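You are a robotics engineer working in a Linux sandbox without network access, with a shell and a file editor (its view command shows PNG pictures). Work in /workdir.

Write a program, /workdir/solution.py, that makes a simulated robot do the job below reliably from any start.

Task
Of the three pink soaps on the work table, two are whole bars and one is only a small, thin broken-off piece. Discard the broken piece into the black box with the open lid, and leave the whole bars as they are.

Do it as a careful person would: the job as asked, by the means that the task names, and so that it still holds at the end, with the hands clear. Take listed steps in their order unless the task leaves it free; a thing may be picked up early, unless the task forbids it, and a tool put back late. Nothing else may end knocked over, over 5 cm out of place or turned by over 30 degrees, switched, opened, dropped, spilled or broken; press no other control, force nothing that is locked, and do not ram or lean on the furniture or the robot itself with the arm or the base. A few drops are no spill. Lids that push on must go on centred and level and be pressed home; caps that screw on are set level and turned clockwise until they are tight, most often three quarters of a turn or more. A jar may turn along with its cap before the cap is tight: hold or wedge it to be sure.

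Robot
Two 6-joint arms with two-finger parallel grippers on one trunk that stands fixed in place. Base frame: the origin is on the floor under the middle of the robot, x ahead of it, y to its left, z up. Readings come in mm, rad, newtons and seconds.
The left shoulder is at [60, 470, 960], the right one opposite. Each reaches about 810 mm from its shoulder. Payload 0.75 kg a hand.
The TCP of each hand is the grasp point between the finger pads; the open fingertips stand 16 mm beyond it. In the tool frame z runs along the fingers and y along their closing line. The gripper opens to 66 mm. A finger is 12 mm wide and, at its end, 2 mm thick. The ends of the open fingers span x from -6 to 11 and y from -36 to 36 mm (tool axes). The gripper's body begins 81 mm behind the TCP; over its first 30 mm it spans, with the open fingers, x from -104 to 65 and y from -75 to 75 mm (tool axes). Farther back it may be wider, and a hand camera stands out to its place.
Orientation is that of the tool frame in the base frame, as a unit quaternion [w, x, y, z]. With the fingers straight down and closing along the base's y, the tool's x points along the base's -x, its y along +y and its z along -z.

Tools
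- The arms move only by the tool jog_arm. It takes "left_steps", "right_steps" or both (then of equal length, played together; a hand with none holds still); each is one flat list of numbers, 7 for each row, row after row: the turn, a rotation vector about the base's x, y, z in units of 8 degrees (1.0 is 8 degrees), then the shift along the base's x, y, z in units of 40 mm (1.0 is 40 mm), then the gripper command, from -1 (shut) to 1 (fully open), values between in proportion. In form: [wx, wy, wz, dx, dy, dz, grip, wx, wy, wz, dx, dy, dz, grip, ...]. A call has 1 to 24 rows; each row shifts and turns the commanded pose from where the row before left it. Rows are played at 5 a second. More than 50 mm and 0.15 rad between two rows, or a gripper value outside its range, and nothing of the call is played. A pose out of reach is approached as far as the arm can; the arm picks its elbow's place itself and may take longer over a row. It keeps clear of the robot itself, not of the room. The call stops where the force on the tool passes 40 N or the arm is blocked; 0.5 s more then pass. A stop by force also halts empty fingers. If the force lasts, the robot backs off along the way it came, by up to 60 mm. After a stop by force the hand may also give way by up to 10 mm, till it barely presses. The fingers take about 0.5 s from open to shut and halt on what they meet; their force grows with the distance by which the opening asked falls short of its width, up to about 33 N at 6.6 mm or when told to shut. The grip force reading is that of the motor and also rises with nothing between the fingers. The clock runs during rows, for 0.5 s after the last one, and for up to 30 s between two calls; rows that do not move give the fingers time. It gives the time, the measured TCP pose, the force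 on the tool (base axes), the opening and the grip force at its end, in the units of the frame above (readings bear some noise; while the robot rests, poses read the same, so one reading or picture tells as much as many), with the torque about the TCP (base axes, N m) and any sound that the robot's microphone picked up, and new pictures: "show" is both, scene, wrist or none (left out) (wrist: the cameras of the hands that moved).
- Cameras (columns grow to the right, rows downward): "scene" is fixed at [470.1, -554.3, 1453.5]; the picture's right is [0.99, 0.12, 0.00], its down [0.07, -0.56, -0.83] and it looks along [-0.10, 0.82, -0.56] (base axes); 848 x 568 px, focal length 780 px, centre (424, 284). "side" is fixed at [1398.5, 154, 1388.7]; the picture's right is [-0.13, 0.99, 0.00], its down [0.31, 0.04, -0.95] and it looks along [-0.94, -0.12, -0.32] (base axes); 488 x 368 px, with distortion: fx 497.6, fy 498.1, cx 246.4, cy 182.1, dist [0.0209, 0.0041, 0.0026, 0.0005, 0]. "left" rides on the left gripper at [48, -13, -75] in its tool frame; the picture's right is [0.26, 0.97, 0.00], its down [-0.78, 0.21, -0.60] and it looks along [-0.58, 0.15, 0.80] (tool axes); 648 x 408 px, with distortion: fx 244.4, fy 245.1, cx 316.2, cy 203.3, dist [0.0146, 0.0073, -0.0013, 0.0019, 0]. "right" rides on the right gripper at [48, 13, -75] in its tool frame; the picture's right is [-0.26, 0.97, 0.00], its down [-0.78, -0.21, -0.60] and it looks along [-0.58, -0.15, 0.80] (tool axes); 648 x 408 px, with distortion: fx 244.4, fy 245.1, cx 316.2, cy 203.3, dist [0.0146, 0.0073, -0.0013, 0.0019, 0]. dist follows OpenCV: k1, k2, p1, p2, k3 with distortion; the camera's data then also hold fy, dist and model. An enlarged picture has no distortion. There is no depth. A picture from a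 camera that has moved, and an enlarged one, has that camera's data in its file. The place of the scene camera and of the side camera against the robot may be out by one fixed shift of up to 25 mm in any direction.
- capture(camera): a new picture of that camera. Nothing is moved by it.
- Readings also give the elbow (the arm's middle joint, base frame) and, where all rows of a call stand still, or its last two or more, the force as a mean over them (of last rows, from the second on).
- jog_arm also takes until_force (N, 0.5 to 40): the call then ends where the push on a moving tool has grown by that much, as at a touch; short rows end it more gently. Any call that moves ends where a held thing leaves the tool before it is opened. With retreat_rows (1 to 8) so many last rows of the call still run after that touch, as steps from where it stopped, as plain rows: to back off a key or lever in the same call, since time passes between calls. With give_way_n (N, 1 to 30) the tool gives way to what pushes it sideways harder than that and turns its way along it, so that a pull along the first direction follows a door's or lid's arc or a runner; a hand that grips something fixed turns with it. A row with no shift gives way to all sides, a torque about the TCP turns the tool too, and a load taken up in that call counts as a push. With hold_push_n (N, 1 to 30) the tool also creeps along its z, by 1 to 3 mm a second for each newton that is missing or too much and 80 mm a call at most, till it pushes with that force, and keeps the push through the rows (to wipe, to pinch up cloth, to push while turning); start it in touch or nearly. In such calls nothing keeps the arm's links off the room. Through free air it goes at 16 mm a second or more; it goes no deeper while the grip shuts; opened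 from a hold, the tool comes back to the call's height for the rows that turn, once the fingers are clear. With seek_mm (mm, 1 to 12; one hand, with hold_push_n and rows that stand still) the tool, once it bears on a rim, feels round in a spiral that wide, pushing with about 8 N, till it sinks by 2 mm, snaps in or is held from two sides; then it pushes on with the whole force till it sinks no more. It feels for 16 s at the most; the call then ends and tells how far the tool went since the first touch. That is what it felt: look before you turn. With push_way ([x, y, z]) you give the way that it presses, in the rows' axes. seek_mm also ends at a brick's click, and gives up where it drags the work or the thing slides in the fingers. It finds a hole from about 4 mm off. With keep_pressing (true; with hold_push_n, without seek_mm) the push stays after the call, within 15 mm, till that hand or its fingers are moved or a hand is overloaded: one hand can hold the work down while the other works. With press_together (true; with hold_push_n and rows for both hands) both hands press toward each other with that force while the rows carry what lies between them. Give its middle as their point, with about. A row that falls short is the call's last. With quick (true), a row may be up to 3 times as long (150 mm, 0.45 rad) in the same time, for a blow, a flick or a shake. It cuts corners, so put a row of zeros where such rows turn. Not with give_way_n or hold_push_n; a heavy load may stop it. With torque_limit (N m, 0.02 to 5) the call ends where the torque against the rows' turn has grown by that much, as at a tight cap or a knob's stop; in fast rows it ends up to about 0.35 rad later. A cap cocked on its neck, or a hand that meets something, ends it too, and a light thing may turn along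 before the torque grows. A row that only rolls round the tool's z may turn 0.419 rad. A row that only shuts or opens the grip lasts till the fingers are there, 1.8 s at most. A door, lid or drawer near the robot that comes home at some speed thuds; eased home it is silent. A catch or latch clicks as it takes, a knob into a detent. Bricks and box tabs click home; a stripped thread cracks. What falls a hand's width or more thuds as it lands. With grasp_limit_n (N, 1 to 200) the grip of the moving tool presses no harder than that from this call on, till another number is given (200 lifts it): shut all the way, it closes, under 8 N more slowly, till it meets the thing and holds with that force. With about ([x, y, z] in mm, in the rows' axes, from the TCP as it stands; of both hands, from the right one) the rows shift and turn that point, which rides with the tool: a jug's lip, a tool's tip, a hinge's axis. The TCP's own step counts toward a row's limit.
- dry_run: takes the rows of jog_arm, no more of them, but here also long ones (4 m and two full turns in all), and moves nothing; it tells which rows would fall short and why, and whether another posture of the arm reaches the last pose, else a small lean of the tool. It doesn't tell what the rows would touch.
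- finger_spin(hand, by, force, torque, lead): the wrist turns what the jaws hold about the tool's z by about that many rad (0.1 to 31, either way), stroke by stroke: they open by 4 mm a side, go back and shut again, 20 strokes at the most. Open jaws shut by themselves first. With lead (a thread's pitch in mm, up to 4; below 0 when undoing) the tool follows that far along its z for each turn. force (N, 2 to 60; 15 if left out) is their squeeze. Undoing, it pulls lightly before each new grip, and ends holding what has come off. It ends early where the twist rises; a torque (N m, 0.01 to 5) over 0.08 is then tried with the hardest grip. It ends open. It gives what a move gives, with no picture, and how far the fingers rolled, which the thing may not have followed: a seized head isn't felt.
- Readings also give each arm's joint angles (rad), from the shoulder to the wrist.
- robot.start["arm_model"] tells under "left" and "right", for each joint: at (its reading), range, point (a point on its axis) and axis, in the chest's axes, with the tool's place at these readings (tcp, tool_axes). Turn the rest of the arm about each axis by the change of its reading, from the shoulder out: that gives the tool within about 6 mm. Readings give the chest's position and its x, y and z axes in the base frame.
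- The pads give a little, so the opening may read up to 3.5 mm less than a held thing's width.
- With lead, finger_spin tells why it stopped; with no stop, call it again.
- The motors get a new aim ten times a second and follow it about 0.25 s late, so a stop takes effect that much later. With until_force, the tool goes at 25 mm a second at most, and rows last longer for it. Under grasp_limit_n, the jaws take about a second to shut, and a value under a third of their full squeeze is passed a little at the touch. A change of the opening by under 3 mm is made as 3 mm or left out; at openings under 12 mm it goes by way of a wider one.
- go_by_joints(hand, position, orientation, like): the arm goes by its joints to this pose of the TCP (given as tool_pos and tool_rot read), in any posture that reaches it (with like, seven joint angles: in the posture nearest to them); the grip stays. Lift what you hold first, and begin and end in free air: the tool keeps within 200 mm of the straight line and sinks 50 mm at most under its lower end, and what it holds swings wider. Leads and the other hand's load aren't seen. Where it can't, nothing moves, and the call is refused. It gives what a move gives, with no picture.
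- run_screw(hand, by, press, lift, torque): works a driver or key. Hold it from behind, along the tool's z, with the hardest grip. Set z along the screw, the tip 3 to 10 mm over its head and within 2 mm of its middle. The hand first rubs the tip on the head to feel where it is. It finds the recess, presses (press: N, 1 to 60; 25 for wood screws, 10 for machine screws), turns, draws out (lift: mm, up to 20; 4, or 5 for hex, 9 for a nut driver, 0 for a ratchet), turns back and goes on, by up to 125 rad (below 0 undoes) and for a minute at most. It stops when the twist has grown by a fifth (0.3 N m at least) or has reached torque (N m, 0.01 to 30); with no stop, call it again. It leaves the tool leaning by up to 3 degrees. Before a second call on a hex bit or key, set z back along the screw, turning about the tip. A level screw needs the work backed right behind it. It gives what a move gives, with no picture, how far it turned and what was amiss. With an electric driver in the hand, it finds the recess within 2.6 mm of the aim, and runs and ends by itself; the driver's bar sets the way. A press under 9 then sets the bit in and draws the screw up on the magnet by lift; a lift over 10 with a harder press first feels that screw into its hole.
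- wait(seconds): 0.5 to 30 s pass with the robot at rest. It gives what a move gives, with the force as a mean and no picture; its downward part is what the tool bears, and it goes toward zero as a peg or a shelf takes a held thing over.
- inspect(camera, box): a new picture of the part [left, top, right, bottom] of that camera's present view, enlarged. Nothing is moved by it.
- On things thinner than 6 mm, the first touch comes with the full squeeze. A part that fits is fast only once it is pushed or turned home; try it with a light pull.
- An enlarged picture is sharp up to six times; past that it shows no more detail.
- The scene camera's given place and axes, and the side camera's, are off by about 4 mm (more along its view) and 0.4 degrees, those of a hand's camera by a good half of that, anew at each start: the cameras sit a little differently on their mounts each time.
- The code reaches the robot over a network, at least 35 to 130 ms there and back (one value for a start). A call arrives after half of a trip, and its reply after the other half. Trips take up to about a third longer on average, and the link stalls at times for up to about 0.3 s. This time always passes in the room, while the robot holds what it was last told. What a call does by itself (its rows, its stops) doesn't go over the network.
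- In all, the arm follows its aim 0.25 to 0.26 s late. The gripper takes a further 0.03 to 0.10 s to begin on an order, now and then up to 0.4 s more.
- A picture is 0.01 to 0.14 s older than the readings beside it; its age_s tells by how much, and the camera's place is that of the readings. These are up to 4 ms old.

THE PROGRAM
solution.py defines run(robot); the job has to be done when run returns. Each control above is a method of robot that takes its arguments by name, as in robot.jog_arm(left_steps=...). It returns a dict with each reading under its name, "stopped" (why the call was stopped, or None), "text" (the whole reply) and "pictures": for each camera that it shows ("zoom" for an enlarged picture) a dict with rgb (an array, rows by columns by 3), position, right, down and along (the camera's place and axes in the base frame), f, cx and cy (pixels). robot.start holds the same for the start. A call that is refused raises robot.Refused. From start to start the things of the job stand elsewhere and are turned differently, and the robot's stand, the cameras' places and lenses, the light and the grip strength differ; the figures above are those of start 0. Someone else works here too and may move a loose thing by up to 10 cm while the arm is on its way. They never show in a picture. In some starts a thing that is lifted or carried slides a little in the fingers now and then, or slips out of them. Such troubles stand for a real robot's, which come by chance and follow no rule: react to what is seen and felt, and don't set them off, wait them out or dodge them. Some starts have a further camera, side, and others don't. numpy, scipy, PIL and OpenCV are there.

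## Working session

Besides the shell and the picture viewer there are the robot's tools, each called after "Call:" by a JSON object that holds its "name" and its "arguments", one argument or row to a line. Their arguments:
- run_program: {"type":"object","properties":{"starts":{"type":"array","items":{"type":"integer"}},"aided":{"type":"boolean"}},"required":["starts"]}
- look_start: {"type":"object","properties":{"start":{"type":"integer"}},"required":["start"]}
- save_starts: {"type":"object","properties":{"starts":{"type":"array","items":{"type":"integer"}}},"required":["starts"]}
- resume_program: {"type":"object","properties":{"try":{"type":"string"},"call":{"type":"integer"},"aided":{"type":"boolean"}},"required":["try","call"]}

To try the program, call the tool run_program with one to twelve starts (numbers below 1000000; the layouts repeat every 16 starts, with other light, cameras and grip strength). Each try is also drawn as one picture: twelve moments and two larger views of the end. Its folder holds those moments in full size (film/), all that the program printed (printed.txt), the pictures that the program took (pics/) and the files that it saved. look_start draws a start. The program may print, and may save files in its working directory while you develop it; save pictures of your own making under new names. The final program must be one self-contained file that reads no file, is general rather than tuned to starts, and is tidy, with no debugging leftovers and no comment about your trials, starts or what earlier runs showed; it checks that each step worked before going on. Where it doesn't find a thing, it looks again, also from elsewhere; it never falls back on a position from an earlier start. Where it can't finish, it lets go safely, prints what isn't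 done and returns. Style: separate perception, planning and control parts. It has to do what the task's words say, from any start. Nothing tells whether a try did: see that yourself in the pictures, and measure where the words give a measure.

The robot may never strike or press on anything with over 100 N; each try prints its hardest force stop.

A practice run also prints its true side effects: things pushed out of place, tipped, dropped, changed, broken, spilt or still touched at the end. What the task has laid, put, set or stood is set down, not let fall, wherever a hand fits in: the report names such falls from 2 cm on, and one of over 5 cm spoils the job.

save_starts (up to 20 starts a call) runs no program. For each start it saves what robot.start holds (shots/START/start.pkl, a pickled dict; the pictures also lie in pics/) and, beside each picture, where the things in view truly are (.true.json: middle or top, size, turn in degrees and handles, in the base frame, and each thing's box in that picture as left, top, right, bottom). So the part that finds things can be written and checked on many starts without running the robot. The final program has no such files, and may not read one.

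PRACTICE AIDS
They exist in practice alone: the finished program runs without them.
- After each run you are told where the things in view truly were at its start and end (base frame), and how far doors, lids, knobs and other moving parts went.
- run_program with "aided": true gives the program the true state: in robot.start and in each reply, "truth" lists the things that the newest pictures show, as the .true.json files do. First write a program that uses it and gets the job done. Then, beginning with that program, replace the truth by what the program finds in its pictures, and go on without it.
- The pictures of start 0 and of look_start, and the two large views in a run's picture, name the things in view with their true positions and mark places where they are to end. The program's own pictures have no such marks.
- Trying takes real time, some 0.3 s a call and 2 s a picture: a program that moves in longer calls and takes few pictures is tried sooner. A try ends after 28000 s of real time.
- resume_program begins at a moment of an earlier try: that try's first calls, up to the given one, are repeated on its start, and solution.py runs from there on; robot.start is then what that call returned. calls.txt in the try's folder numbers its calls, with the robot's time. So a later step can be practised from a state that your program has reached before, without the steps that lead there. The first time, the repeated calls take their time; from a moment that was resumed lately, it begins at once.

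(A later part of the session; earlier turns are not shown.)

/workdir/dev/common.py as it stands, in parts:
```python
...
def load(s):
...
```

Call:
{"name": "run_program", "arguments": {
  "starts": [0],
  "aided": true
}}

```text
start 0: the program ran to its end; ended at 24 s after 31 calls; force stops 0; side effects: none; picture: runs/002_start0/film.png
truly, at the start (base frame, mm): soap end middle [385.0, 154.0, 847.0], turned -123.0 degrees; cotton pad box middle [570.0, -34.0, 891.0], turned 24.0 degrees; soap bar middle [400.0, 230.0, 858.0], turned 90.0 degrees; soap bar middle [400.0, -20.0, 858.0], turned 160.0 degrees; cotton pad box lid middle [561.0, -13.0, 984.0], turned to 80.0 degrees (shut 0.0, open 80.0); sewing machine crank middle [630.0, 267.0, 1040.0], turned to -0.0 degrees (shut 0.0, open 360.0); sewing machine stitch length dial middle [570.0, 335.0, 950.0], turned to 0.0 degrees (shut 0.0, open 120.0)
truly, at the end (base frame, mm): soap end middle [385.0, 154.0, 847.0], turned -123.0 degrees; cotton pad box middle [570.0, -34.0, 891.0], turned 24.0 degrees; soap bar middle [400.0, 230.0, 858.0], turned 90.0 degrees; soap bar middle [400.0, -20.0, 858.0], turned 160.0 degrees; sewing machine stitch length dial middle [570.0, 335.0, 950.0], turned to 0.0 degrees (shut 0.0, open 120.0); cotton pad box lid middle [561.0, -13.0, 984.0], turned to 80.0 degrees (shut 0.0, open 80.0); sewing machine crank middle [630.0, 267.0, 1040.0], turned to -0.0 degrees (shut 0.0, open 360.0); floor cloth middle [727.0, 12.0, 843.0], its own corners [[824.0, -61.0, 843.0], [800.0, 105.0, 843.0], [634.0, 83.0, 843.0], [658.0, -83.0, 843.0]], 100% lying open; work table notions top drawer middle [485.0, 335.0, 631.0], slid to 0.0 (shut 0.0, open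 350.0)
truly, parts that move: cotton pad box lid turns from 0 (shut) to 80 (open) degrees: 80 at the start, 80 to 80 on the way, 80 at the end; sewing machine crank turns from 0 (shut) to 360 (open) degrees: -0 at the start, -0 to -0 on the way, -0 at the end; sewing machine stitch length dial turns from 0 (shut) to 120 (open) degrees: 0 at the start, 0 to 0 on the way, 0 at the end; work table notions top drawer slides from 0 (shut) to 350 (open) mm: 0 at the start, 0 to 0 on the way, 0 at the end
]], 'moves': 'slides', 'axis': [-1.0, 0.0, 0.0], 'now': 0.0, 'shut_open': [0.0, 350.0]}], 'pictures': {}}
{'stopped': None, 'text': 'left hand would fall short: row 1 (row 1: joint 6 at its end (1 is at the shoulder); short by 1.0 mm and 0.75 rad; another posture of the arm reaches the last pose)', 'left hand would fall short': 'row 1 (row 1: joint 6 at its end (1 is at the shoulder); short by 1.0 mm and 0.75 rad; another posture of the arm reaches the last pose)', 'truth': [{'name': 'soap end', 'centre': [385.0, 154.0, 847.0], 'size': [31.0, 46.0, 14.0], 'yaw': -123.0, 'tilt': 0, 'foot_top_z': [840.0, 854.0]}, {'name': 'cotton pad box', 'centre': [570.0, -34.0, 891.0], 'size': [88.0, 70.0, 102.0], 'yaw': 24.0, 'tilt': 0, 'foot_top_z': [840.0, 942.0]}, {'name': 'soap bar', 'centre': [400.0, 230.0, 858.0], 'size': [76.0, 54.0, 36.0], 'yaw': 90.0, 'tilt': 0, 'foot_top_z': [840.0, 876.0]}, {'name': 'soap bar', 'centre': [400.0, -20.0, 858.0], 'size': [76.0, 54.0, 36.0], 'yaw': 160.0, 'tilt': 0, 'foot_top_z': [840.0, 876.0]}, {'name': 'sewing machine stitch length dial', 'centre': [570.0, 335.0, 950.0], 'handles': [[565.0, 335.0, 950.0]], 'moves': 'turns', 'axis': [1.0, 0.0, 0.0], 'pivot': [580.0, 335.0, 950.0], 'now': 0.0, 'shut_open': [0.0, 120.0]}, {'name': 'cotton pad box lid',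 'centre': [561.0, -13.0, 984.0], 'handles': [[563.0, -18.0, 1018.0]], 'moves': 'turns', 'axis': [-0.91, -0.4, 0.0], 'pivot': [557.0, -4.0, 951.0], 'now': 80.0, 'shut_open': [0.0, 80.0]}, {'name': 'sewing machine crank', 'centre': [630.0, 267.0, 1040.0], 'handles': [[675.0, 224.0, 1040.0]], 'moves': 'turns', 'axis': [0.0, -1.0, 0.0], 'pivot': [620.0, 280.0, 1040.0], 'now': -0.0, 'shut_open': [0.0, 360.0]}, {'name': 'floor cloth', 'centre': [727.0, 12.0, 843.0], 'corners': [[634.0, 83.0, 843.0], [658.0, -83.0, 843.0], [824.0, -61.0, 843.0], [800.0, 105.0, 843.0]], 'top_z': 844.0, 'own_corners': [[824.0, -61.0, 843.0], [800.0, 105.0, 843.0], [634.0, 83.0, 843.0], [658.0, -83.0, 843.0]], 'lies_open': 1.0}, {'name': 'work table notions top drawer', 'centre': [485.0, 335.0, 631.0], 'handles': [[307.0, 332.0, 705.0]], 'moves': 'slides', 'axis': [-1.0, 0.0, 0.0], 'now': 0.0, 'shut_open': [0.0, 350.0]}], 'pictures': {}}
half 21.1 [384.9, 182.1, 1003.8] [-0.007, 0.001, 1.0, 0.006] [9.1, -7.7, 4.6] 32.9 0.1 None
shut 22.5 [384.4, 181.5, 1003.8] [-0.007, 0.002, 1.0, 0.006] [4.9, -3.4, 2.6] 0.0 25.9 None
wait 24.1 [384.3, 181.5, 1003.8] [-0.007, 0.002, 1.0, 0.006] [4.1, -2.8, 2.7] 0.0 25.8 None
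```

```bash
cd /workdir; ls -R runs/002_start0 | head -40; cut -c1-420 runs/002_start0/printed.txt; head -5 runs/002_start0/calls.txt | cut -c1-300
```

```text
runs/002_start0:
calls.txt
film
film.png
log.pkl
pics
printed.txt
solution.py

runs/002_start0/film:
00_0s.png
01_0s.png
02_5s.png
03_5s.png
04_10s.png
05_10s.png
06_16s.png
07_16s.png
08_21s.png
09_21s.png
10_24s.png
11_24s.png

runs/002_start0/pics:
000_left.json
000_left.png
000_right.json
000_right.png
000_scene.json
000_scene.png
000_side.json
000_side.png
001_zoom.json
001_zoom.png
002_zoom.json
002_zoom.png
003_zoom.json
003_zoom.png
006_left.json
006_left.png
['stopped', 'text', 'time_s', 'left_tool_pos', 'left_tool_rot', 'left_force', 'left_ft_torque', 'left_gripper_width', 'left_grip_force', 'left_joint angles', 'left_elbow', 'right_tool_pos', 'right_tool_rot', 'right_force', 'right_ft_torque', 'right_gripper_width', 'right_grip_force', 'right_joint angles', 'right_elbow', 'chest position', 'chest axes', 'truth', 'pictures', 'arm_model'] ['Refused', 'start']
[{'name': 'soap end', 'centre': [385.0, 154.0, 847.0], 'size': [31.0, 46.0, 14.0], 'yaw': -123.0, 'tilt': 0, 'foot_top_z': [840.0, 854.0]}, {'name': 'cotton pad box', 'centre': [570.0, -34.0, 891.0], 'size': [88.0, 70.0, 102.0], 'yaw': 24.0, 'tilt': 0, 'foot_top_z': [840.0, 942.0]}, {'name': 'soap bar', 'centre': [400.0, 230.0, 858.0], 'size': [76.0, 54.0, 36.0], 'yaw': 90.0, 'tilt': 0, 'foot_top_z': [840.0, 876.0]},
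2.37 times; it has an f, cx and cy of its own
{'position': array([ 470.1, -554.3, 1453.5]), 'right': array([0.9927, 0.1203, 0.    ]), 'down': array([ 0.0678, -0.5594, -0.8261]), 'along': array([-0.0994,  0.8201, -0.5635]), 'f': 1846.7, 'cx': -39.9, 'cy': -85.2, 'age_s': 0.045} (568, 848, 3)
zero 1.2 [305.6, 180.2, 1128.0] [-0.003, 0.001, 1.0, 0.005] [-0.5, 0.6, -0.7] 66.1 0.0 None
time_s: 1.2
left_tool_pos: [305.6, 180.2, 1128.0]
left_tool_rot: [-0.003, 0.001, 1.0, 0.005]
left_force: [-0.5, 0.6, -0.7]
left_mean force: [-0.6, 0.48, -1.0]
left_ft_torque: [0.03, -0.13, 0.02]
left_gripper_width: 66.1
left_grip_force: 0.0
left_joint angles: [0.869, 0.11, 0.0, 1.204, 0.0, 1.84, 0.866]
left_elbow: [120.0, 400.0, 1252.0]
right_tool_pos: [281.6, -73.3, 1127.3]
right_tool_rot: [-0.002, 0.0, 1.0, -0.006]
right_force: [5.9, 10.2, 10.2]
right_mean force: [5.92, 10.4, 9.8]
right_ft_torque: [-0.23, 0.32, 0.04]
right_gripper_width: 66.1
right_grip_force: 0.1
right_joint angles: [1.063, 0.445, 0.0, 0.707, -0.002, 2.002, 1.059]
right_elbow: [149.0, -309.9, 1204.8]
left joints allow a turn about the tool's z of: [3.84, -2.094]
chest position: [-0.0, 0.1, 960.0]
chest axes: [[1.0, 0.0, 0.0], [0.0, 1.0, 0.0], [0.0, 0.0, 1.0]]
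['stopped', 'text', 'time_s', 'left_tool_pos', 'left_tool_rot', 'left_force', 'left_mean force', 'left_ft_torque', 'left_gripper_width', 'left_grip_force', 'left_joint angles', 'left_elbow', 'right_tool_pos', 'right_tool_rot', 'right_force', 'right_mean force', 'right_ft_torque', 'right_gripper_width', 'right_grip_force', 'right_joint angles', 'right_elbow', "left joints allow a turn about the tool's z of", 'chest po
zero 2.2 [305.6, 180.2, 1128.0] [-0.003, 0.001, 1.0, 0.005] [-1.2, 0.9, -1.7] 66.1 0.1 None
x+80 3.2 [381.3, 182.5, 1128.6] [-0.004, 0.0, 1.0, 0.003] [-15.0, 13.7, -14.7] 66.1 0.1 None
zero 4.2 [382.7, 182.3, 1128.7] [-0.003, -0.001, 1.0, 0.002] [-15.8, 14.0, -15.4] 66.1 0.1 None
zero 5.1 [382.8, 182.3, 1128.8] [-0.003, -0.001, 1.0, 0.002] [-14.7, 12.1, -13.4] 66.1 0.0 None
z-120 6.3 [385.0, 181.4, 1000.2] [-0.012, 0.0, 1.0, 0.011] [14.4, -12.8, 4.0] 66.1 0.1 None
zero 7.3 [385.1, 181.4, 999.1] [-0.012, 0.0, 1.0, 0.011] [14.5, -12.8, 4.5] 66.1 0.1 None
y+2 8.1 [384.9, 182.8, 998.9] [-0.012, 0.0, 1.0, 0.011] [15.0, -14.4, 5.3] 66.1 0.1 None
y+2 8.8 [385.1, 185.0, 999.0] [-0.013, -0.001, 1.0, 0.011] [14.6, -13.4, 5.0] 66.1 0.0 None
y+2 9.6 [384.8, 186.3, 998.5] [-0.013, -0.001, 1.0, 0.011] [15.3, -14.0, 4.9] 66.1 0.0 None
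y+2 10.4 [386.0, 187.6, 998.8] [-0.012, 0.0, 1.0, 0.011] [14.1, -13.4, 4.3] 66.1 0.0 None
y-2 11.1 [385.9, 187.7, 998.8] [-0.012, 0.0, 1.0, 0.011] [9.5, -8.0, 0.4] 66.1 0.0 None
y-2 11.9 [385.0, 186.6, 998.8] [-0.012, 0.001, 1.0, 0.011] [1.0, 0.9, -4.1] 66.1 0.1 None
y-2 12.7 [384.8, 186.0, 999.2] [-0.012, 0.001, 1.0, 0.011] [-4.5, 4.9, -7.9] 66.1 0.1 None
y-2 13.5 [384.4, 184.2, 1001.0] [-0.011, 0.001, 1.0, 0.009] [-6.1, 6.1, -7.3] 66.1 0.0 None
z+2 14.2 [384.1, 184.0, 1001.8] [-0.01, 0.001, 1.0, 0.01] [-6.0, 5.1, -7.7] 66.1 0.0 None
z+2 15.0 [384.7, 183.7, 1004.2] [-0.011, 0.001, 1.0, 0.009] [-6.0, 5.5, -8.1] 66.1 0.1 None
z+2 15.8 [384.3, 183.7, 1005.5] [-0.011, 0.001, 1.0, 0.009] [-6.3, 6.2, -8.1] 66.1 0.1 None
z+2 16.6 [384.4, 182.8, 1008.0] [-0.011, 0.001, 1.0, 0.009] [-6.6, 6.9, -8.7] 66.1 0.0 None
z-2 17.3 [384.3, 182.8, 1008.2] [-0.011, 0.001, 1.0, 0.009] [-1.1, 1.2, -2.8] 66.1 0.0 None
z-2 18.1 [385.0, 182.4, 1008.3] [-0.009, 0.001, 1.0, 0.007] [6.9, -5.2, 3.1] 66.1 0.1 None
z-2 18.9 [385.2, 181.7, 1007.4] [-0.007, 0.001, 1.0, 0.006] [8.9, -8.0, 5.6] 66.1 0.2 None
z-2 19.6 [385.3, 181.5, 1005.8] [-0.006, 0.001, 1.0, 0.005] [10.4, -8.2, 5.5] 66.1 0.1 None
{'stopped': None, 'text': 'left hand would fall short: row 1, 2 (row 1: the arm is stretched; short by 53.0 mm and 0.0 rad; no clear posture reaches the last pose from here)', 'left hand would fall short': 'row 1, 2 (row 1: the arm is stretched; short by 53.0 mm and 0.0 rad; no clear posture reaches the last pose from here)', 'truth': [{'name': 'soap end', 'centre': [385.0, 154.0, 847.0], 'size': [31.0, 46.0, 14.0], 
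{'stopped': None, 'text': 'left hand would fall short: row 1 (row 1: joint 6 at its end (1 is at the shoulder); short by 1.0 mm and 0.75 rad; another posture of the arm reaches the last pose)', 'left hand would fall short': 'row 1 (row 1: joint 6 at its end (1 is at the shoulder); short by 1.0 mm and 0.75 rad; another posture of the arm reaches the last pose)', 'truth': [{'name': 'soap end', 'centre': [385.0, 154.0, 
half 21.1 [384.9, 182.1, 1003.8] [-0.007, 0.001, 1.0, 0.006] [9.1, -7.7, 4.6] 32.9 0.1 None
shut 22.5 [384.4, 181.5, 1003.8] [-0.007, 0.002, 1.0, 0.006] [4.9, -3.4, 2.6] 0.0 25.9 None
wait 24.1 [384.3, 181.5, 1003.8] [-0.007, 0.002, 1.0, 0.006] [4.1, -2.8, 2.7] 0.0 25.8 None
1 0.1 s inspect
2 0.1 s inspect
3 0.2 s inspect
4 1.2 s jog_arm
5 2.2 s jog_arm
```

```bash
cd /workdir; python -c "
import pickle,numpy as np,cv2
L=pickle.load(open('runs/002_start0/log.pkl','rb'))
ims=[]
for t,r in L[:3]:
    im=r['pictures']['zoom']['rgb'][:,:,::-1]
    ims.append((255*(im/255.)**0.55).astype(np.uint8))
w=[r['pictures']['left']['rgb'][:,:,::-1] for t,r in L if t=='half'][0]
pad=np.zeros((568,848,3),np.uint8);pad[:408,:648]=(255*(w/255.)**0.6)
cv2.imwrite('dev/v.png',np.vstack([np.hstack(ims[:2]),np.hstack([ims[2],pad])]))
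"
```

```text
(no output)
```

View /workdir/dev/v.png

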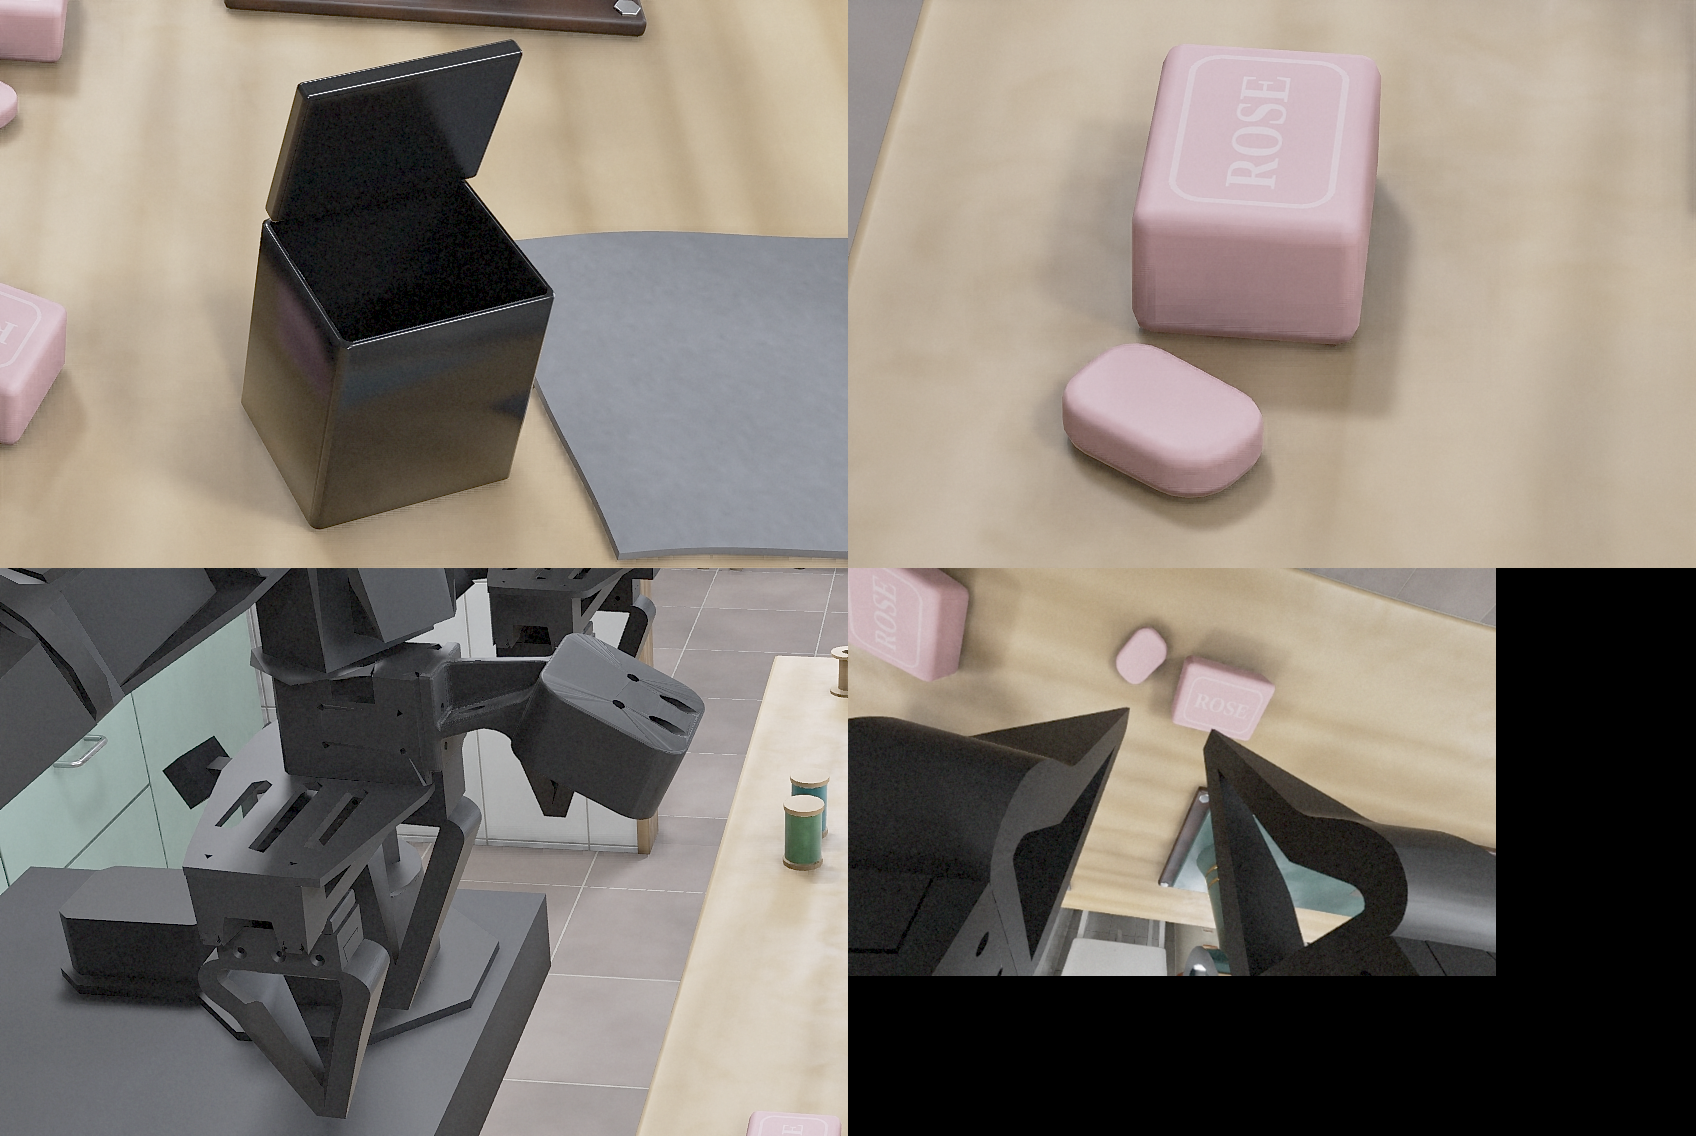

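```bash
cd /workdir; cat > dev/explib.py <<'EOF'
import numpy as np, pickle
from scipy.spatial.transform import Rotation as Rot
LOG=[]
def pose(r,h):
    w,x,y,z=r[h+'_tool_rot']
    return np.array(r[h+'_tool_pos'],float),Rot.from_quat([x,y,z,w]).as_matrix()
def frame(z,xhint):
    z=np.array(z,float);z/=np.linalg.norm(z);x=np.array(xhint,float);x-=z*(x@z);x/=np.linalg.norm(x)
    return np.c_[x,np.cross(z,x),z]
def lean(az,tilt,roll=0):
    a,t=np.radians(az),np.radians(tilt)
    R0=np.diag([-1.,1,-1])
    return (Rot.from_euler('z',a)*Rot.from_euler('y',-t)).as_matrix()@R0@Rot.from_euler('z',np.radians(roll)).as_matrix()
class X:
    def __init__(s,robot): s.robot=robot; s.r=robot.start; s.g={'left':1,'right':1}
    def go(s,h,p,R=None,grip=None,show='none',step=35,tag='go',**kw):
        p0,R0=pose(s.r,h)
        if R is None: R=R0
        if grip is not None: s.g[h]=grip
        d=np.array(p)-p0; w=Rot.from_matrix(R@R0.T).as_rotvec()
        n=int(max(1,np.ceil(np.linalg.norm(d)/step),np.ceil(np.linalg.norm(w)/0.13)))
        row=list(np.degrees(w)/8/n)+list(d/40/n)+[s.g[h]]
        rows=[row]*n+([] if kw else [[0]*6+[s.g[h]]])
        while rows:
            s.r=s.robot.jog_arm(**{h+'_steps':[float(v) for r in rows[:24] for v in r]},show=show if len(rows)<=24 else 'none',**kw)
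            rows=rows[24:]
        p1,R1=pose(s.r,h)
        print(tag,s.r['time_s'],h,p1,'err',np.round(p1-p,1),np.round(np.degrees(Rot.from_matrix(R1@R.T).as_rotvec()),1),s.r[h+'_force'],s.r[h+'_gripper_width'],s.r['stopped'])
        LOG.append((tag,h,s.r))
        return s.r
    def save(s): pickle.dump((s.robot.start,LOG),open('log.pkl','wb'))
def proj(p,X):
    c=np.array([p['right'],p['down'],p['along']])@(np.array(X)-p['position'])
    return np.array([p['f']*c[0]/c[2]+p['cx'],p['f']*c[1]/c[2]+p['cy']])
EOF
cat dev/explib.py - > solution.py <<'EOF'
def run(robot):
    x=X(robot); cam=robot.start['pictures']['scene']
    x.go('right',[200,-330,1150])
    P=np.array([400,120,1000.])
    v=P+[0,30,60]-cam['position'];v/=np.linalg.norm(v)
    z=np.array([0,0,-1.]);z-=v*(z@v)
    for roll,grip in [(0,1),(0,-0.1),(90,-0.1),(90,1)]:
        R=frame(z,-np.cross(v,[0,0,1]))@Rot.from_euler('z',roll,degrees=True).as_matrix()
        x.go('left',P,R,grip);x.go('left',P,R,grip,show='wrist')
        u=proj(cam,P-R[:,2]*80)
        r=robot.inspect(camera='scene',box=[int(u[0]-180),int(u[1]-125),int(u[0]+180),int(u[1]+125)])
        LOG.append(('shape','left',{**x.r,'pictures':r['pictures']}))
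    x.save()
EOF
```

```text
(no output)
```

Call:
{"name": "run_program", "arguments": {
  "starts": [0]
}}

```text
start 0: the program ran to its end; ended at 14 s after 13 calls; force stops 0; side effects: none; picture: runs/003_start0/film.png
truly, at the start (base frame, mm): soap end middle [385.0, 154.0, 847.0], turned -123.0 degrees; cotton pad box middle [570.0, -34.0, 891.0], turned 24.0 degrees; soap bar middle [400.0, 230.0, 858.0], turned 90.0 degrees; soap bar middle [400.0, -20.0, 858.0], turned 160.0 degrees; cotton pad box lid middle [561.0, -13.0, 984.0], turned to 80.0 degrees (shut 0.0, open 80.0); sewing machine crank middle [630.0, 267.0, 1040.0], turned to -0.0 degrees (shut 0.0, open 360.0); sewing machine stitch length dial middle [570.0, 335.0, 950.0], turned to 0.0 degrees (shut 0.0, open 120.0)
truly, at the end (base frame, mm): soap end middle [385.0, 154.0, 847.0], turned -123.0 degrees; cotton pad box middle [570.0, -34.0, 891.0], turned 24.0 degrees; soap bar middle [400.0, 230.0, 858.0], turned 90.0 degrees; soap bar middle [400.0, -20.0, 858.0], turned 160.0 degrees; cotton pad box lid middle [561.0, -13.0, 984.0], turned to 80.0 degrees (shut 0.0, open 80.0); sewing machine crank middle [630.0, 267.0, 1040.0], turned to -0.0 degrees (shut 0.0, open 360.0); sewing machine stitch length dial middle [570.0, 335.0, 950.0], turned to 0.0 degrees (shut 0.0, open 120.0); floor cloth middle [727.0, 12.0, 843.0], its own corners [[824.0, -61.0, 843.0], [800.0, 105.0, 843.0], [634.0, 83.0, 843.0], [658.0, -83.0, 843.0]], 100% lying open; work table notions top drawer middle [485.0, 335.0, 631.0], slid to 0.0 (shut 0.0, open 350.0); linen napkin middle [519.0, -379.0, 852.0], its own corners [[659.0, -508.0, 853.0], [649.0, -248.0, 853.0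], [386.0, -254.0, 853.0], [396.0, -514.0, 853.0]], 100% lying open
truly, parts that move: cotton pad box lid turns from 0 (shut) to 80 (open) degrees: 80 at the start, 80 to 80 on the way, 80 at the end; sewing machine crank turns from 0 (shut) to 360 (open) degrees: -0 at the start, -0 to -0 on the way, -0 at the end; sewing machine stitch length dial turns from 0 (shut) to 120 (open) degrees: 0 at the start, 0 to 0 on the way, 0 at the end; work table notions top drawer slides from 0 (shut) to 350 (open) mm: 0 at the start, 0 to 0 on the way, 0 at the end
go 2.4 right [ 204.2 -328.4 1156.5] err [4.2 1.6 6.5] [ 0.3 -0.1 -0.2] [6.2, 8.2, 8.5] 66.1 None
go 4.2 left [ 398.4  121.6 1004.2] err [-1.6  1.6  4.2] [-0.2 -0.3  0.4] [1.7, -2.3, 7.1] 66.1 None
go 5.1 left [398.5 120.5 999.3] err [-1.5  0.5 -0.7] [-0.   0.2 -0. ] [-0.9, 0.4, 4.6] 66.1 None
go 6.2 left [399.2 120.9 996.6] err [-0.8  0.9 -3.4] [0.2 0.3 0. ] [-12.0, 8.3, -5.1] 30.1 None
go 7.2 left [399.7 120.1 997.4] err [-0.3  0.1 -2.6] [0.1 0.3 0. ] [-11.5, 9.3, -4.3] 30.1 None
go 10.7 left [ 400.9  120.4 1000.6] err [0.9 0.4 0.6] [-0.2  1.5 -0.7] [-9.7, 7.4, -3.6] 30.1 None
go 11.6 left [403.1 118.2 999. ] err [ 3.1 -1.8 -1. ] [-0.   0.1 -0.4] [9.0, -5.0, 5.4] 30.1 None
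go 12.7 left [401.  119.6 995.1] err [ 1.  -0.4 -4.9] [ 0.7  0.5 -0. ] [13.8, -9.3, 2.6] 66.1 None
go 13.7 left [399.  120.5 996.4] err [-1.   0.5 -3.6] [0.3 0.1 0.1] [13.6, -11.9, 3.7] 66.1 None
```

```bash
cd /workdir; cat > dev/shape.py <<'EOF'
import sys; sys.path.insert(0,'dev')
from common import *
from explib import pose
st,L=pickle.load(open('runs/003_start0/log.pkl','rb'))
ims=[]
for i,(t,h,r) in enumerate([l for l in L if l[0]=='shape']):
    p=r['pictures']['zoom'];P,R=pose(r,h)
    # rectify onto the tool's plane
    a=0 if i<2 else 1
    k=2.2
    U,V=np.meshgrid(np.arange(-150,150,1/k),np.arange(-230,40,1/k))
    Xw=P+U.reshape(-1,1)*R[:,a]+V.reshape(-1,1)*R[:,2]
    u=proj(p,Xw).astype(np.float32)
    im=cv2.remap((255*(p['rgb'][:,:,::-1]/255.)**0.5).astype(np.uint8),u[:,0].reshape(U.shape),u[:,1].reshape(U.shape),cv2.INTER_LINEAR)
    ov=im.copy()
    for g in range(-140,150,20):
        cv2.line(ov,(int((g+150)*k),0),(int((g+150)*k),999),(0,0,255) if g==0 else (0,255,255),1); cv2.putText(im,str(g),(int((g+150)*k)-12,12),0,0.4,(0,255,0))
    for g in range(-220,40,20):
        cv2.line(ov,(0,int((g+230)*k)),(999,int((g+230)*k)),(0,0,255) if g==0 else (0,255,255),1); cv2.putText(im,str(g),(0,int((g+230)*k)),0,0.4,(0,255,0))
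    ims.append(cv2.addWeighted(im,0.7,ov,0.3,0))
cv2.imwrite('dev/v.png',np.vstack([np.hstack(ims[:2]),np.hstack(ims[2:])]))
EOF
python dev/shape.py
```

```text
(no output)
```

View /workdir/dev/v.png

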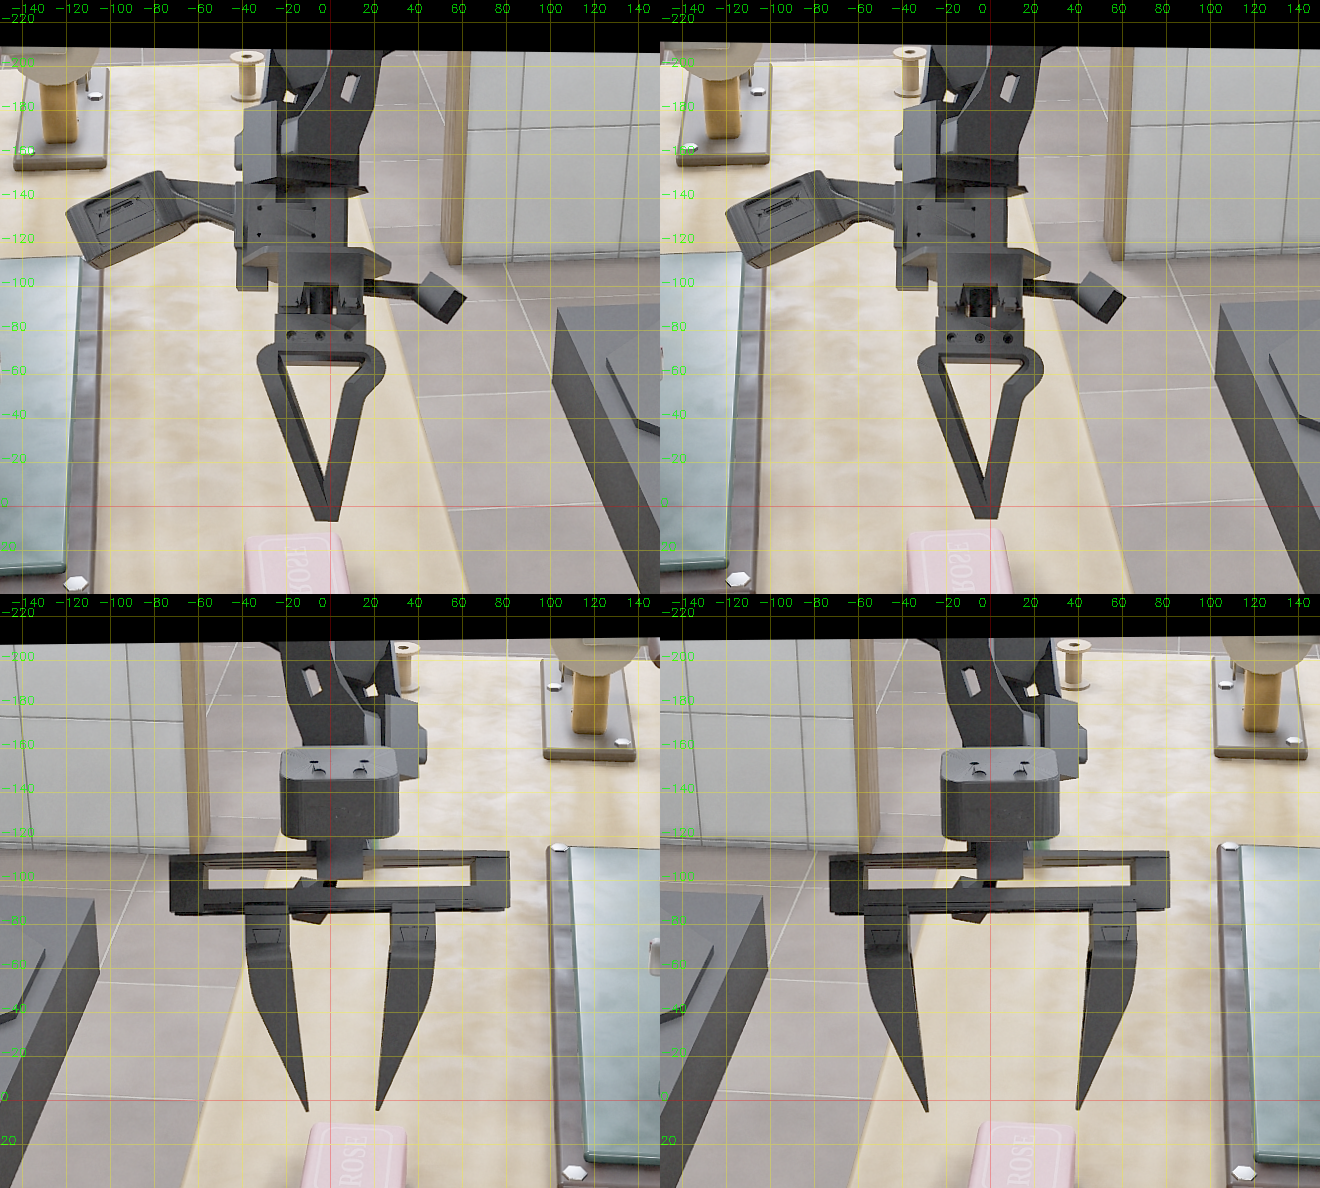

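```bash
cd /workdir; cat > dev/col.py <<'EOF'
import sys; sys.path.insert(0,'dev')
from common import *
np.set_printoptions(precision=2,suppress=True,linewidth=200)
for s in range(16):
    d,T=load(s)
    for c in ['scene','side','left']:
        if c not in d['pictures']: continue
        im=d['pictures'][c]['rgb'].astype(float)
        th=json.load(open(f'shots/{s}/pics/000_{c}.true.json'))['things']
        out=[]
        px=[];wood=[];bx=[]
        for t in th:
            l,u,r,b=t['box']
            if t['name'].startswith('soap'):
                w,h=r-l,b-u
                px.append(im[u+h//3:b-h//3,l+w//3:r-w//3].reshape(-1,3))
                wood.append(im[max(0,u-h//2):b+h//2,max(0,l-w//2):r+w//2].reshape(-1,3))
            if t['name']=='cotton pad box':
                w,h=r-l,b-u
                bx=im[u+h//4:b-h//4,l+w//4:r-w//4].reshape(-1,3)
        if not px: continue
        px=np.vstack(px);wood=np.vstack(wood);wood=wood[wood.sum(1)>250];px=px[px.sum(1)>250]
        f=lambda a:np.array([np.log(a[0]/a[1]),np.log(a[2]/a[1])])
        mp,mw=np.median(px,0),np.median(wood,0)
        print(s,c,mp,f(mp),'|',mw,f(mw),'|',np.percentile(bx.mean(1),[10,50,80]) if len(bx) else '')
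EOF
python dev/col.py
```

```text
0 scene [184. 151. 161.] [0.2  0.06] | [170. 148. 122.] [ 0.14 -0.19] | [ 0.33 14.67 17.33]Traceback (most recent call last):
  File "/workdir/dev/col.py", line 13, in <module>
    l,u,r,b=t['box']
            ~^^^^^^^
KeyError: 'box'
```

```bash
cd /workdir; sed -i "s/        for t in th:/        for t in [t for t in th if 'box' in t]:/" dev/col.py; python dev/col.py; python -c "
import json
print(json.load(open('shots/0/pics/000_left.true.json'))['things'][:2])"
```

```text
0 scene [184. 151. 161.] [0.2  0.06] | [170. 148. 122.] [ 0.14 -0.19] | [ 0.33 14.67 17.33]
0 side [190.  150.5 155.5] [0.23 0.03] | [180.  153.5 116. ] [ 0.16 -0.28] | [ 2.67 16.   48.87]
0 left [211. 179. 184.] [0.16 0.03] | [182. 155. 119.] [ 0.16 -0.26] | 
1 scene [223. 178. 176.] [ 0.23 -0.01] | [194. 154. 108.] [ 0.23 -0.35] | [ 0.    3.33 14.67]
1 side [181. 146. 146.] [0.21 0.  ] | [158. 127.  92.] [ 0.22 -0.32] | [ 2.47 12.67 15.33]
1 left [216. 184. 183.] [ 0.16 -0.01] | [188. 159. 117.] [ 0.17 -0.31] | [ 24.    30.33 180.47]
2 scene [209. 169. 162.] [ 0.21 -0.04] | [171. 134.  89.] [ 0.24 -0.41] | [ 0.33 75.17 93.67]
2 side [168. 126. 123.] [ 0.29 -0.02] | [163. 139. 110.] [ 0.16 -0.23] | [ 8.   14.33 17.33]
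2 left [211. 178. 177.] [ 0.17 -0.01] | [172. 144. 107.] [ 0.18 -0.3 ] | [ 1.33 10.33 16.67]
3 scene [215. 180. 181.] [0.18 0.01] | [184. 155. 122.] [ 0.17 -0.24] | [ 2. 15. 17.]
3 side [196. 174. 178.] [0.12 0.02] | [161. 139. 107.] [ 0.15 -0.26] | [ 3.67 15.   19.  ]
3 left [197. 174. 179.] [0.12 0.03] | [166. 146. 112.] [ 0.13 -0.27] | [ 0.  9. 14.]
4 scene [226. 200. 193.] [ 0.12 -0.04] | [203. 182. 138.] [ 0.11 -0.28] | [ 0.    3.33 20.33]
4 side [216. 164. 155.] [ 0.28 -0.06] | [213. 181. 133.] [ 0.16 -0.31] | [15.33 21.33 25.33]
4 left [204. 172. 168.] [ 0.17 -0.02] | [181. 153. 108.] [ 0.17 -0.35] | [ 9.63 22.67 32.73]
5 scene [223. 188. 185.] [ 0.17 -0.02] | [184. 148. 101.] [ 0.22 -0.38] | [ 0.    4.67 17.4 ]
5 side [204. 174. 176.] [0.16 0.01] | [179. 153. 112.] [ 0.16 -0.31] | [ 0.    9.67 19.  ]
5 left [215. 176. 168.] [ 0.2  -0.05] | [194. 159. 113.] [ 0.2  -0.34] | 
6 scene [201. 181. 182.] [0.1  0.01] | [177. 158. 116.] [ 0.11 -0.31] | [ 0.    3.   14.67]
6 side [242. 207. 198.] [ 0.16 -0.04] | [217. 187. 143.] [ 0.15 -0.27] | [19.   23.33 25.  ]
6 left [226. 197. 189.] [ 0.14 -0.04] | [202. 176. 129.] [ 0.14 -0.31] | [16.67 33.67 55.47]
7 scene [204. 169. 173.] [0.19 0.02] | [178. 146. 109.] [ 0.2  -0.29] | [ 0.67 13.33 19.33]
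7 side [202. 160. 157.] [ 0.23 -0.02] | [182. 149. 107.] [ 0.2  -0.33] | [ 1.67 15.67 18.67]
7 left [196. 164. 166.] [0.18 0.01] | [172. 143. 104.] [ 0.18 -0.32] | [ 2.77  5.67 12.47]
8 scene [215. 180. 180.] [0.18 0.  ] | [185. 153. 116.] [ 0.19 -0.28] | [ 0.    1.67 14.  ]
8 side [201. 146. 140.] [ 0.32 -0.04] | [196. 154. 120.] [ 0.24 -0.25] | [ 6.33 11.   14.67]
8 left [219. 181. 184.] [0.19 0.02] | [186. 151. 112.] [ 0.21 -0.3 ] | [ 0.67 18.33 23.67]
9 scene [201. 162. 165.] [0.22 0.02] | [168. 133.  97.] [ 0.23 -0.32] | [ 0.    2.67 24.33]
9 side [199. 171. 179.] [0.15 0.05] | [180. 159. 129.] [ 0.12 -0.21] | [ 6.33 14.67 23.53]
9 left [183. 160. 166.] [0.13 0.04] | [161. 143. 113.] [ 0.12 -0.24] | [ 1.33 13.33 16.67]
10 scene [234. 206. 206.] [0.13 0.  ] | [209. 185. 144.] [ 0.12 -0.25] | [ 1.    7.   20.67]
10 side [232. 195. 191.] [ 0.17 -0.02] | [198. 163. 114.] [ 0.19 -0.36] | [ 2.67 22.33 71.  ]
10 left [240. 210. 207.] [ 0.13 -0.01] | [212. 185. 135.] [ 0.14 -0.32] | [26.23 46.   63.4 ]
11 scene [224. 197. 197.] [0.13 0.  ] | [197. 173. 135.] [ 0.13 -0.25] | [0.   1.   6.33]
11 side [184. 149. 148.] [ 0.21 -0.01] | [166. 137. 103.] [ 0.19 -0.29] | [11.67 19.   21.  ]
11 left [230. 201. 205.] [0.13 0.02] | [201.  176.  134.5] [ 0.13 -0.27] | 
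12 scene [225. 191. 186.] [ 0.16 -0.03] | [194. 159. 111.] [ 0.2  -0.36] | [ 0.33 18.67 25.67]
12 side [253.  229.5 227. ] [ 0.1  -0.01] | [225. 204. 157.] [ 0.1  -0.26] | [22.   25.67 27.67]
12 left [227. 198. 197.] [ 0.14 -0.01] | [202. 177. 132.] [ 0.13 -0.29] | [13.33 20.67 24.67]
13 scene [216. 199. 207.] [0.08 0.04] | [192. 173. 140.] [ 0.1  -0.21] | [ 1.    6.   11.67]
13 side [254. 228. 233.] [0.11 0.02] | [223. 200. 169.] [ 0.11 -0.17] | [25. 27. 29.]
13 left [200. 182. 189.] [0.09 0.04] | [176. 159. 129.] [ 0.1  -0.21] | [ 7.33 23.33 35.67]
14 scene [197. 170. 169.] [ 0.15 -0.01] | [166. 139.  95.] [ 0.18 -0.38] | [ 0.    8.33 18.67]
14 side [235.  201.  196.5] [ 0.16 -0.02] | [200. 166. 113.] [ 0.19 -0.38] | [  9.33  50.67 107.  ]
14 left [234. 202. 199.] [ 0.15 -0.01] | [204. 175. 125.] [ 0.15 -0.34] | [ 3.33 18.33 33.4 ]
15 scene [212. 174. 175.] [0.2  0.01] | [178. 141. 100.] [ 0.23 -0.34] | [ 0.   11.33 18.33]
15 side [206. 167. 168.] [0.21 0.01] | [182. 149. 114.] [ 0.2  -0.27] | [ 2.   18.   22.67]
15 left [212. 186. 194.] [0.13 0.04] | [182. 159. 121.] [ 0.14 -0.27] | [16. 20. 49.]
[{'name': 'soap end', 'centre': [385.0, 154.0, 847.0], 'size': [31.0, 46.0, 14.0], 'yaw': -123.0, 'tilt': 0, 'foot_top_z': [840.0, 854.0], 'box': [278, 114, 308, 145]}, {'name': 'cotton pad box', 'centre': [570.0, -34.0, 891.0], 'size': [88.0, 70.0, 102.0], 'yaw': 24.0, 'tilt': 0, 'foot_top_z': [840.0, 942.0]}]
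```

```bash
cd /workdir; cat > dev/maps.py <<'EOF'
import sys; sys.path.insert(0,'dev')
from common import *
def maps(rgb):
    im=cv2.GaussianBlur(rgb.astype(np.float32),(0,0),0.8)+2
    a=np.log(im[...,0]/im[...,1]); b=np.log(im[...,2]/im[...,1]); v=im.max(2)
    w=(b<-0.14)&(b>-0.6)&(a>0.04)&(a<0.33)&(v>110)
    aw,bw,vw=[np.median(q[w]) for q in(a,b,v)]
    r=lambda q,l,h:np.clip((q-l)/(h-l),0,1)
    pink=r(b,0.8*bw,0.25*bw)*r(a,0.3*aw,0.6*aw)*r(v,0.45*vw,0.65*vw)
    dark=r(v,0.5*vw,0.22*vw)
    green=r(a,-0.03,-0.12)*r(v,20,35)
    return pink,dark,green
ims=[]
for s,c in [(13,'scene'),(2,'scene'),(12,'scene'),(10,'scene'),(13,'left'),(6,'left'),(13,'side'),(8,'side'),(12,'left')]:
    d,T=load(s)
    p,k,g=maps(d['pictures'][c]['rgb'])
    ims.append(cv2.resize((np.dstack([k,g,p])*255).astype(np.uint8),(560,375),interpolation=cv2.INTER_AREA))
cv2.imwrite('dev/v.png',np.vstack([np.hstack(ims[i:i+3]) for i in(0,3,6)]))
EOF
python dev/maps.py
```

```text
(no output)
```

View /workdir/dev/v.png

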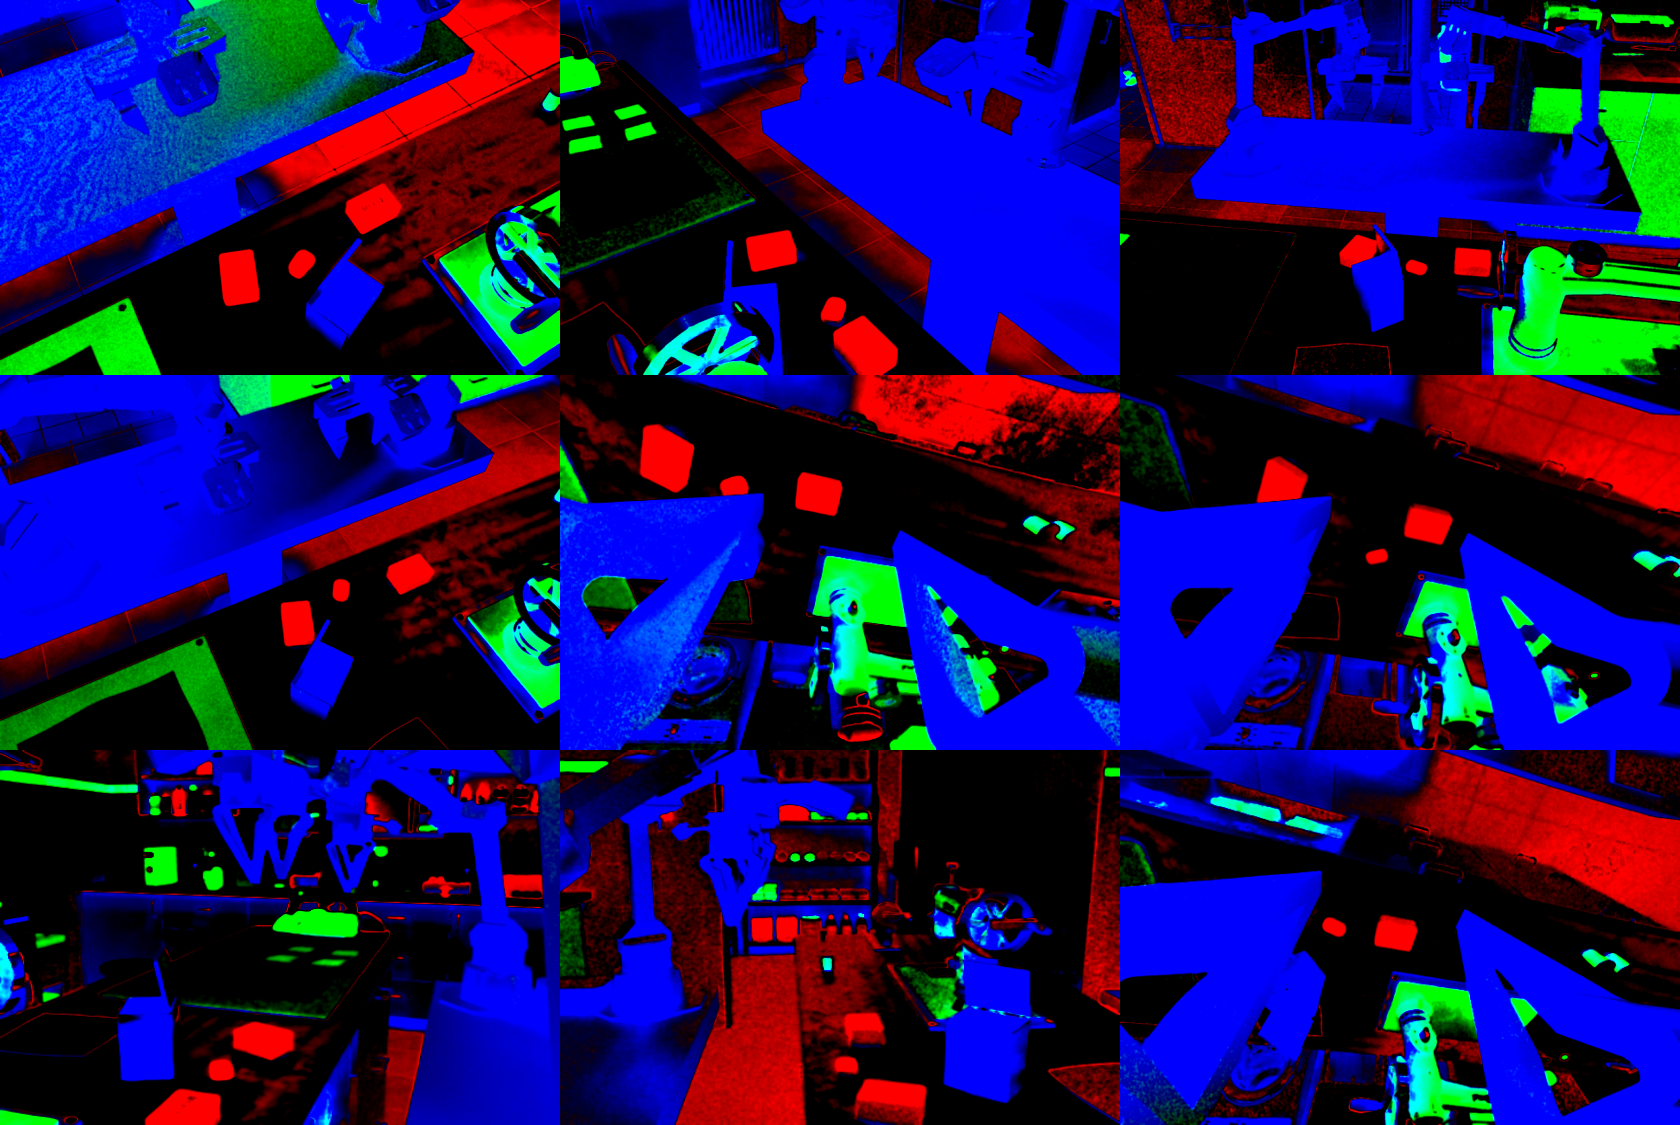

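```bash
cd /workdir; cat dev/explib.py - > solution.py <<'EOF'
def run(robot):
    x=X(robot)
    T=robot.start['truth']
    bars=[t for t in T if t['name']=='soap bar']
    y0=np.mean([b['centre'][1] for b in bars]); x0=bars[0]['centre'][0]
    for h,sg in(('left',1),('right',-1)):
        o='right' if h=='left' else 'left'
        x.go(h,[200,sg*330,1170],lean(-sg*30,10))
    for h,sg in(('left',1),('right',-1)):
        for (dx,dy,z,az,tilt,roll) in [(-90,90,1120,-30,30,0),(-60,60,1080,-30,30,0),(-60,60,1080,-30,30,40),(-60,60,1080,-30,30,-40),(-60,60,1080,-30,30,0),
                (0,60,1080,-40,10,0),(0,60,1000,-40,10,0),(0,60,1080,-40,10,0),(0,30,1080,-40,10,0),(0,60,1080,-40,10,0),(-20,40,1100,-40,45,0),(20,0,1090,-40,40,0),(40,20,1090,-10,25,0),(-20,40,1090,-70,25,0),(-20,60,1080,-45,0,45),(-20,60,1080,-45,0,-45)]:
            yy=y0-(0 if h=='left' else 90)
            x.go(h,[x0+dx,yy+sg*dy,z],lean(sg*az,tilt,sg*roll),show='wrist',tag='cal')
        x.go(h,[200,sg*330,1170],lean(-sg*30,10))
    x.save()
EOF
```

```text
(no output)
```

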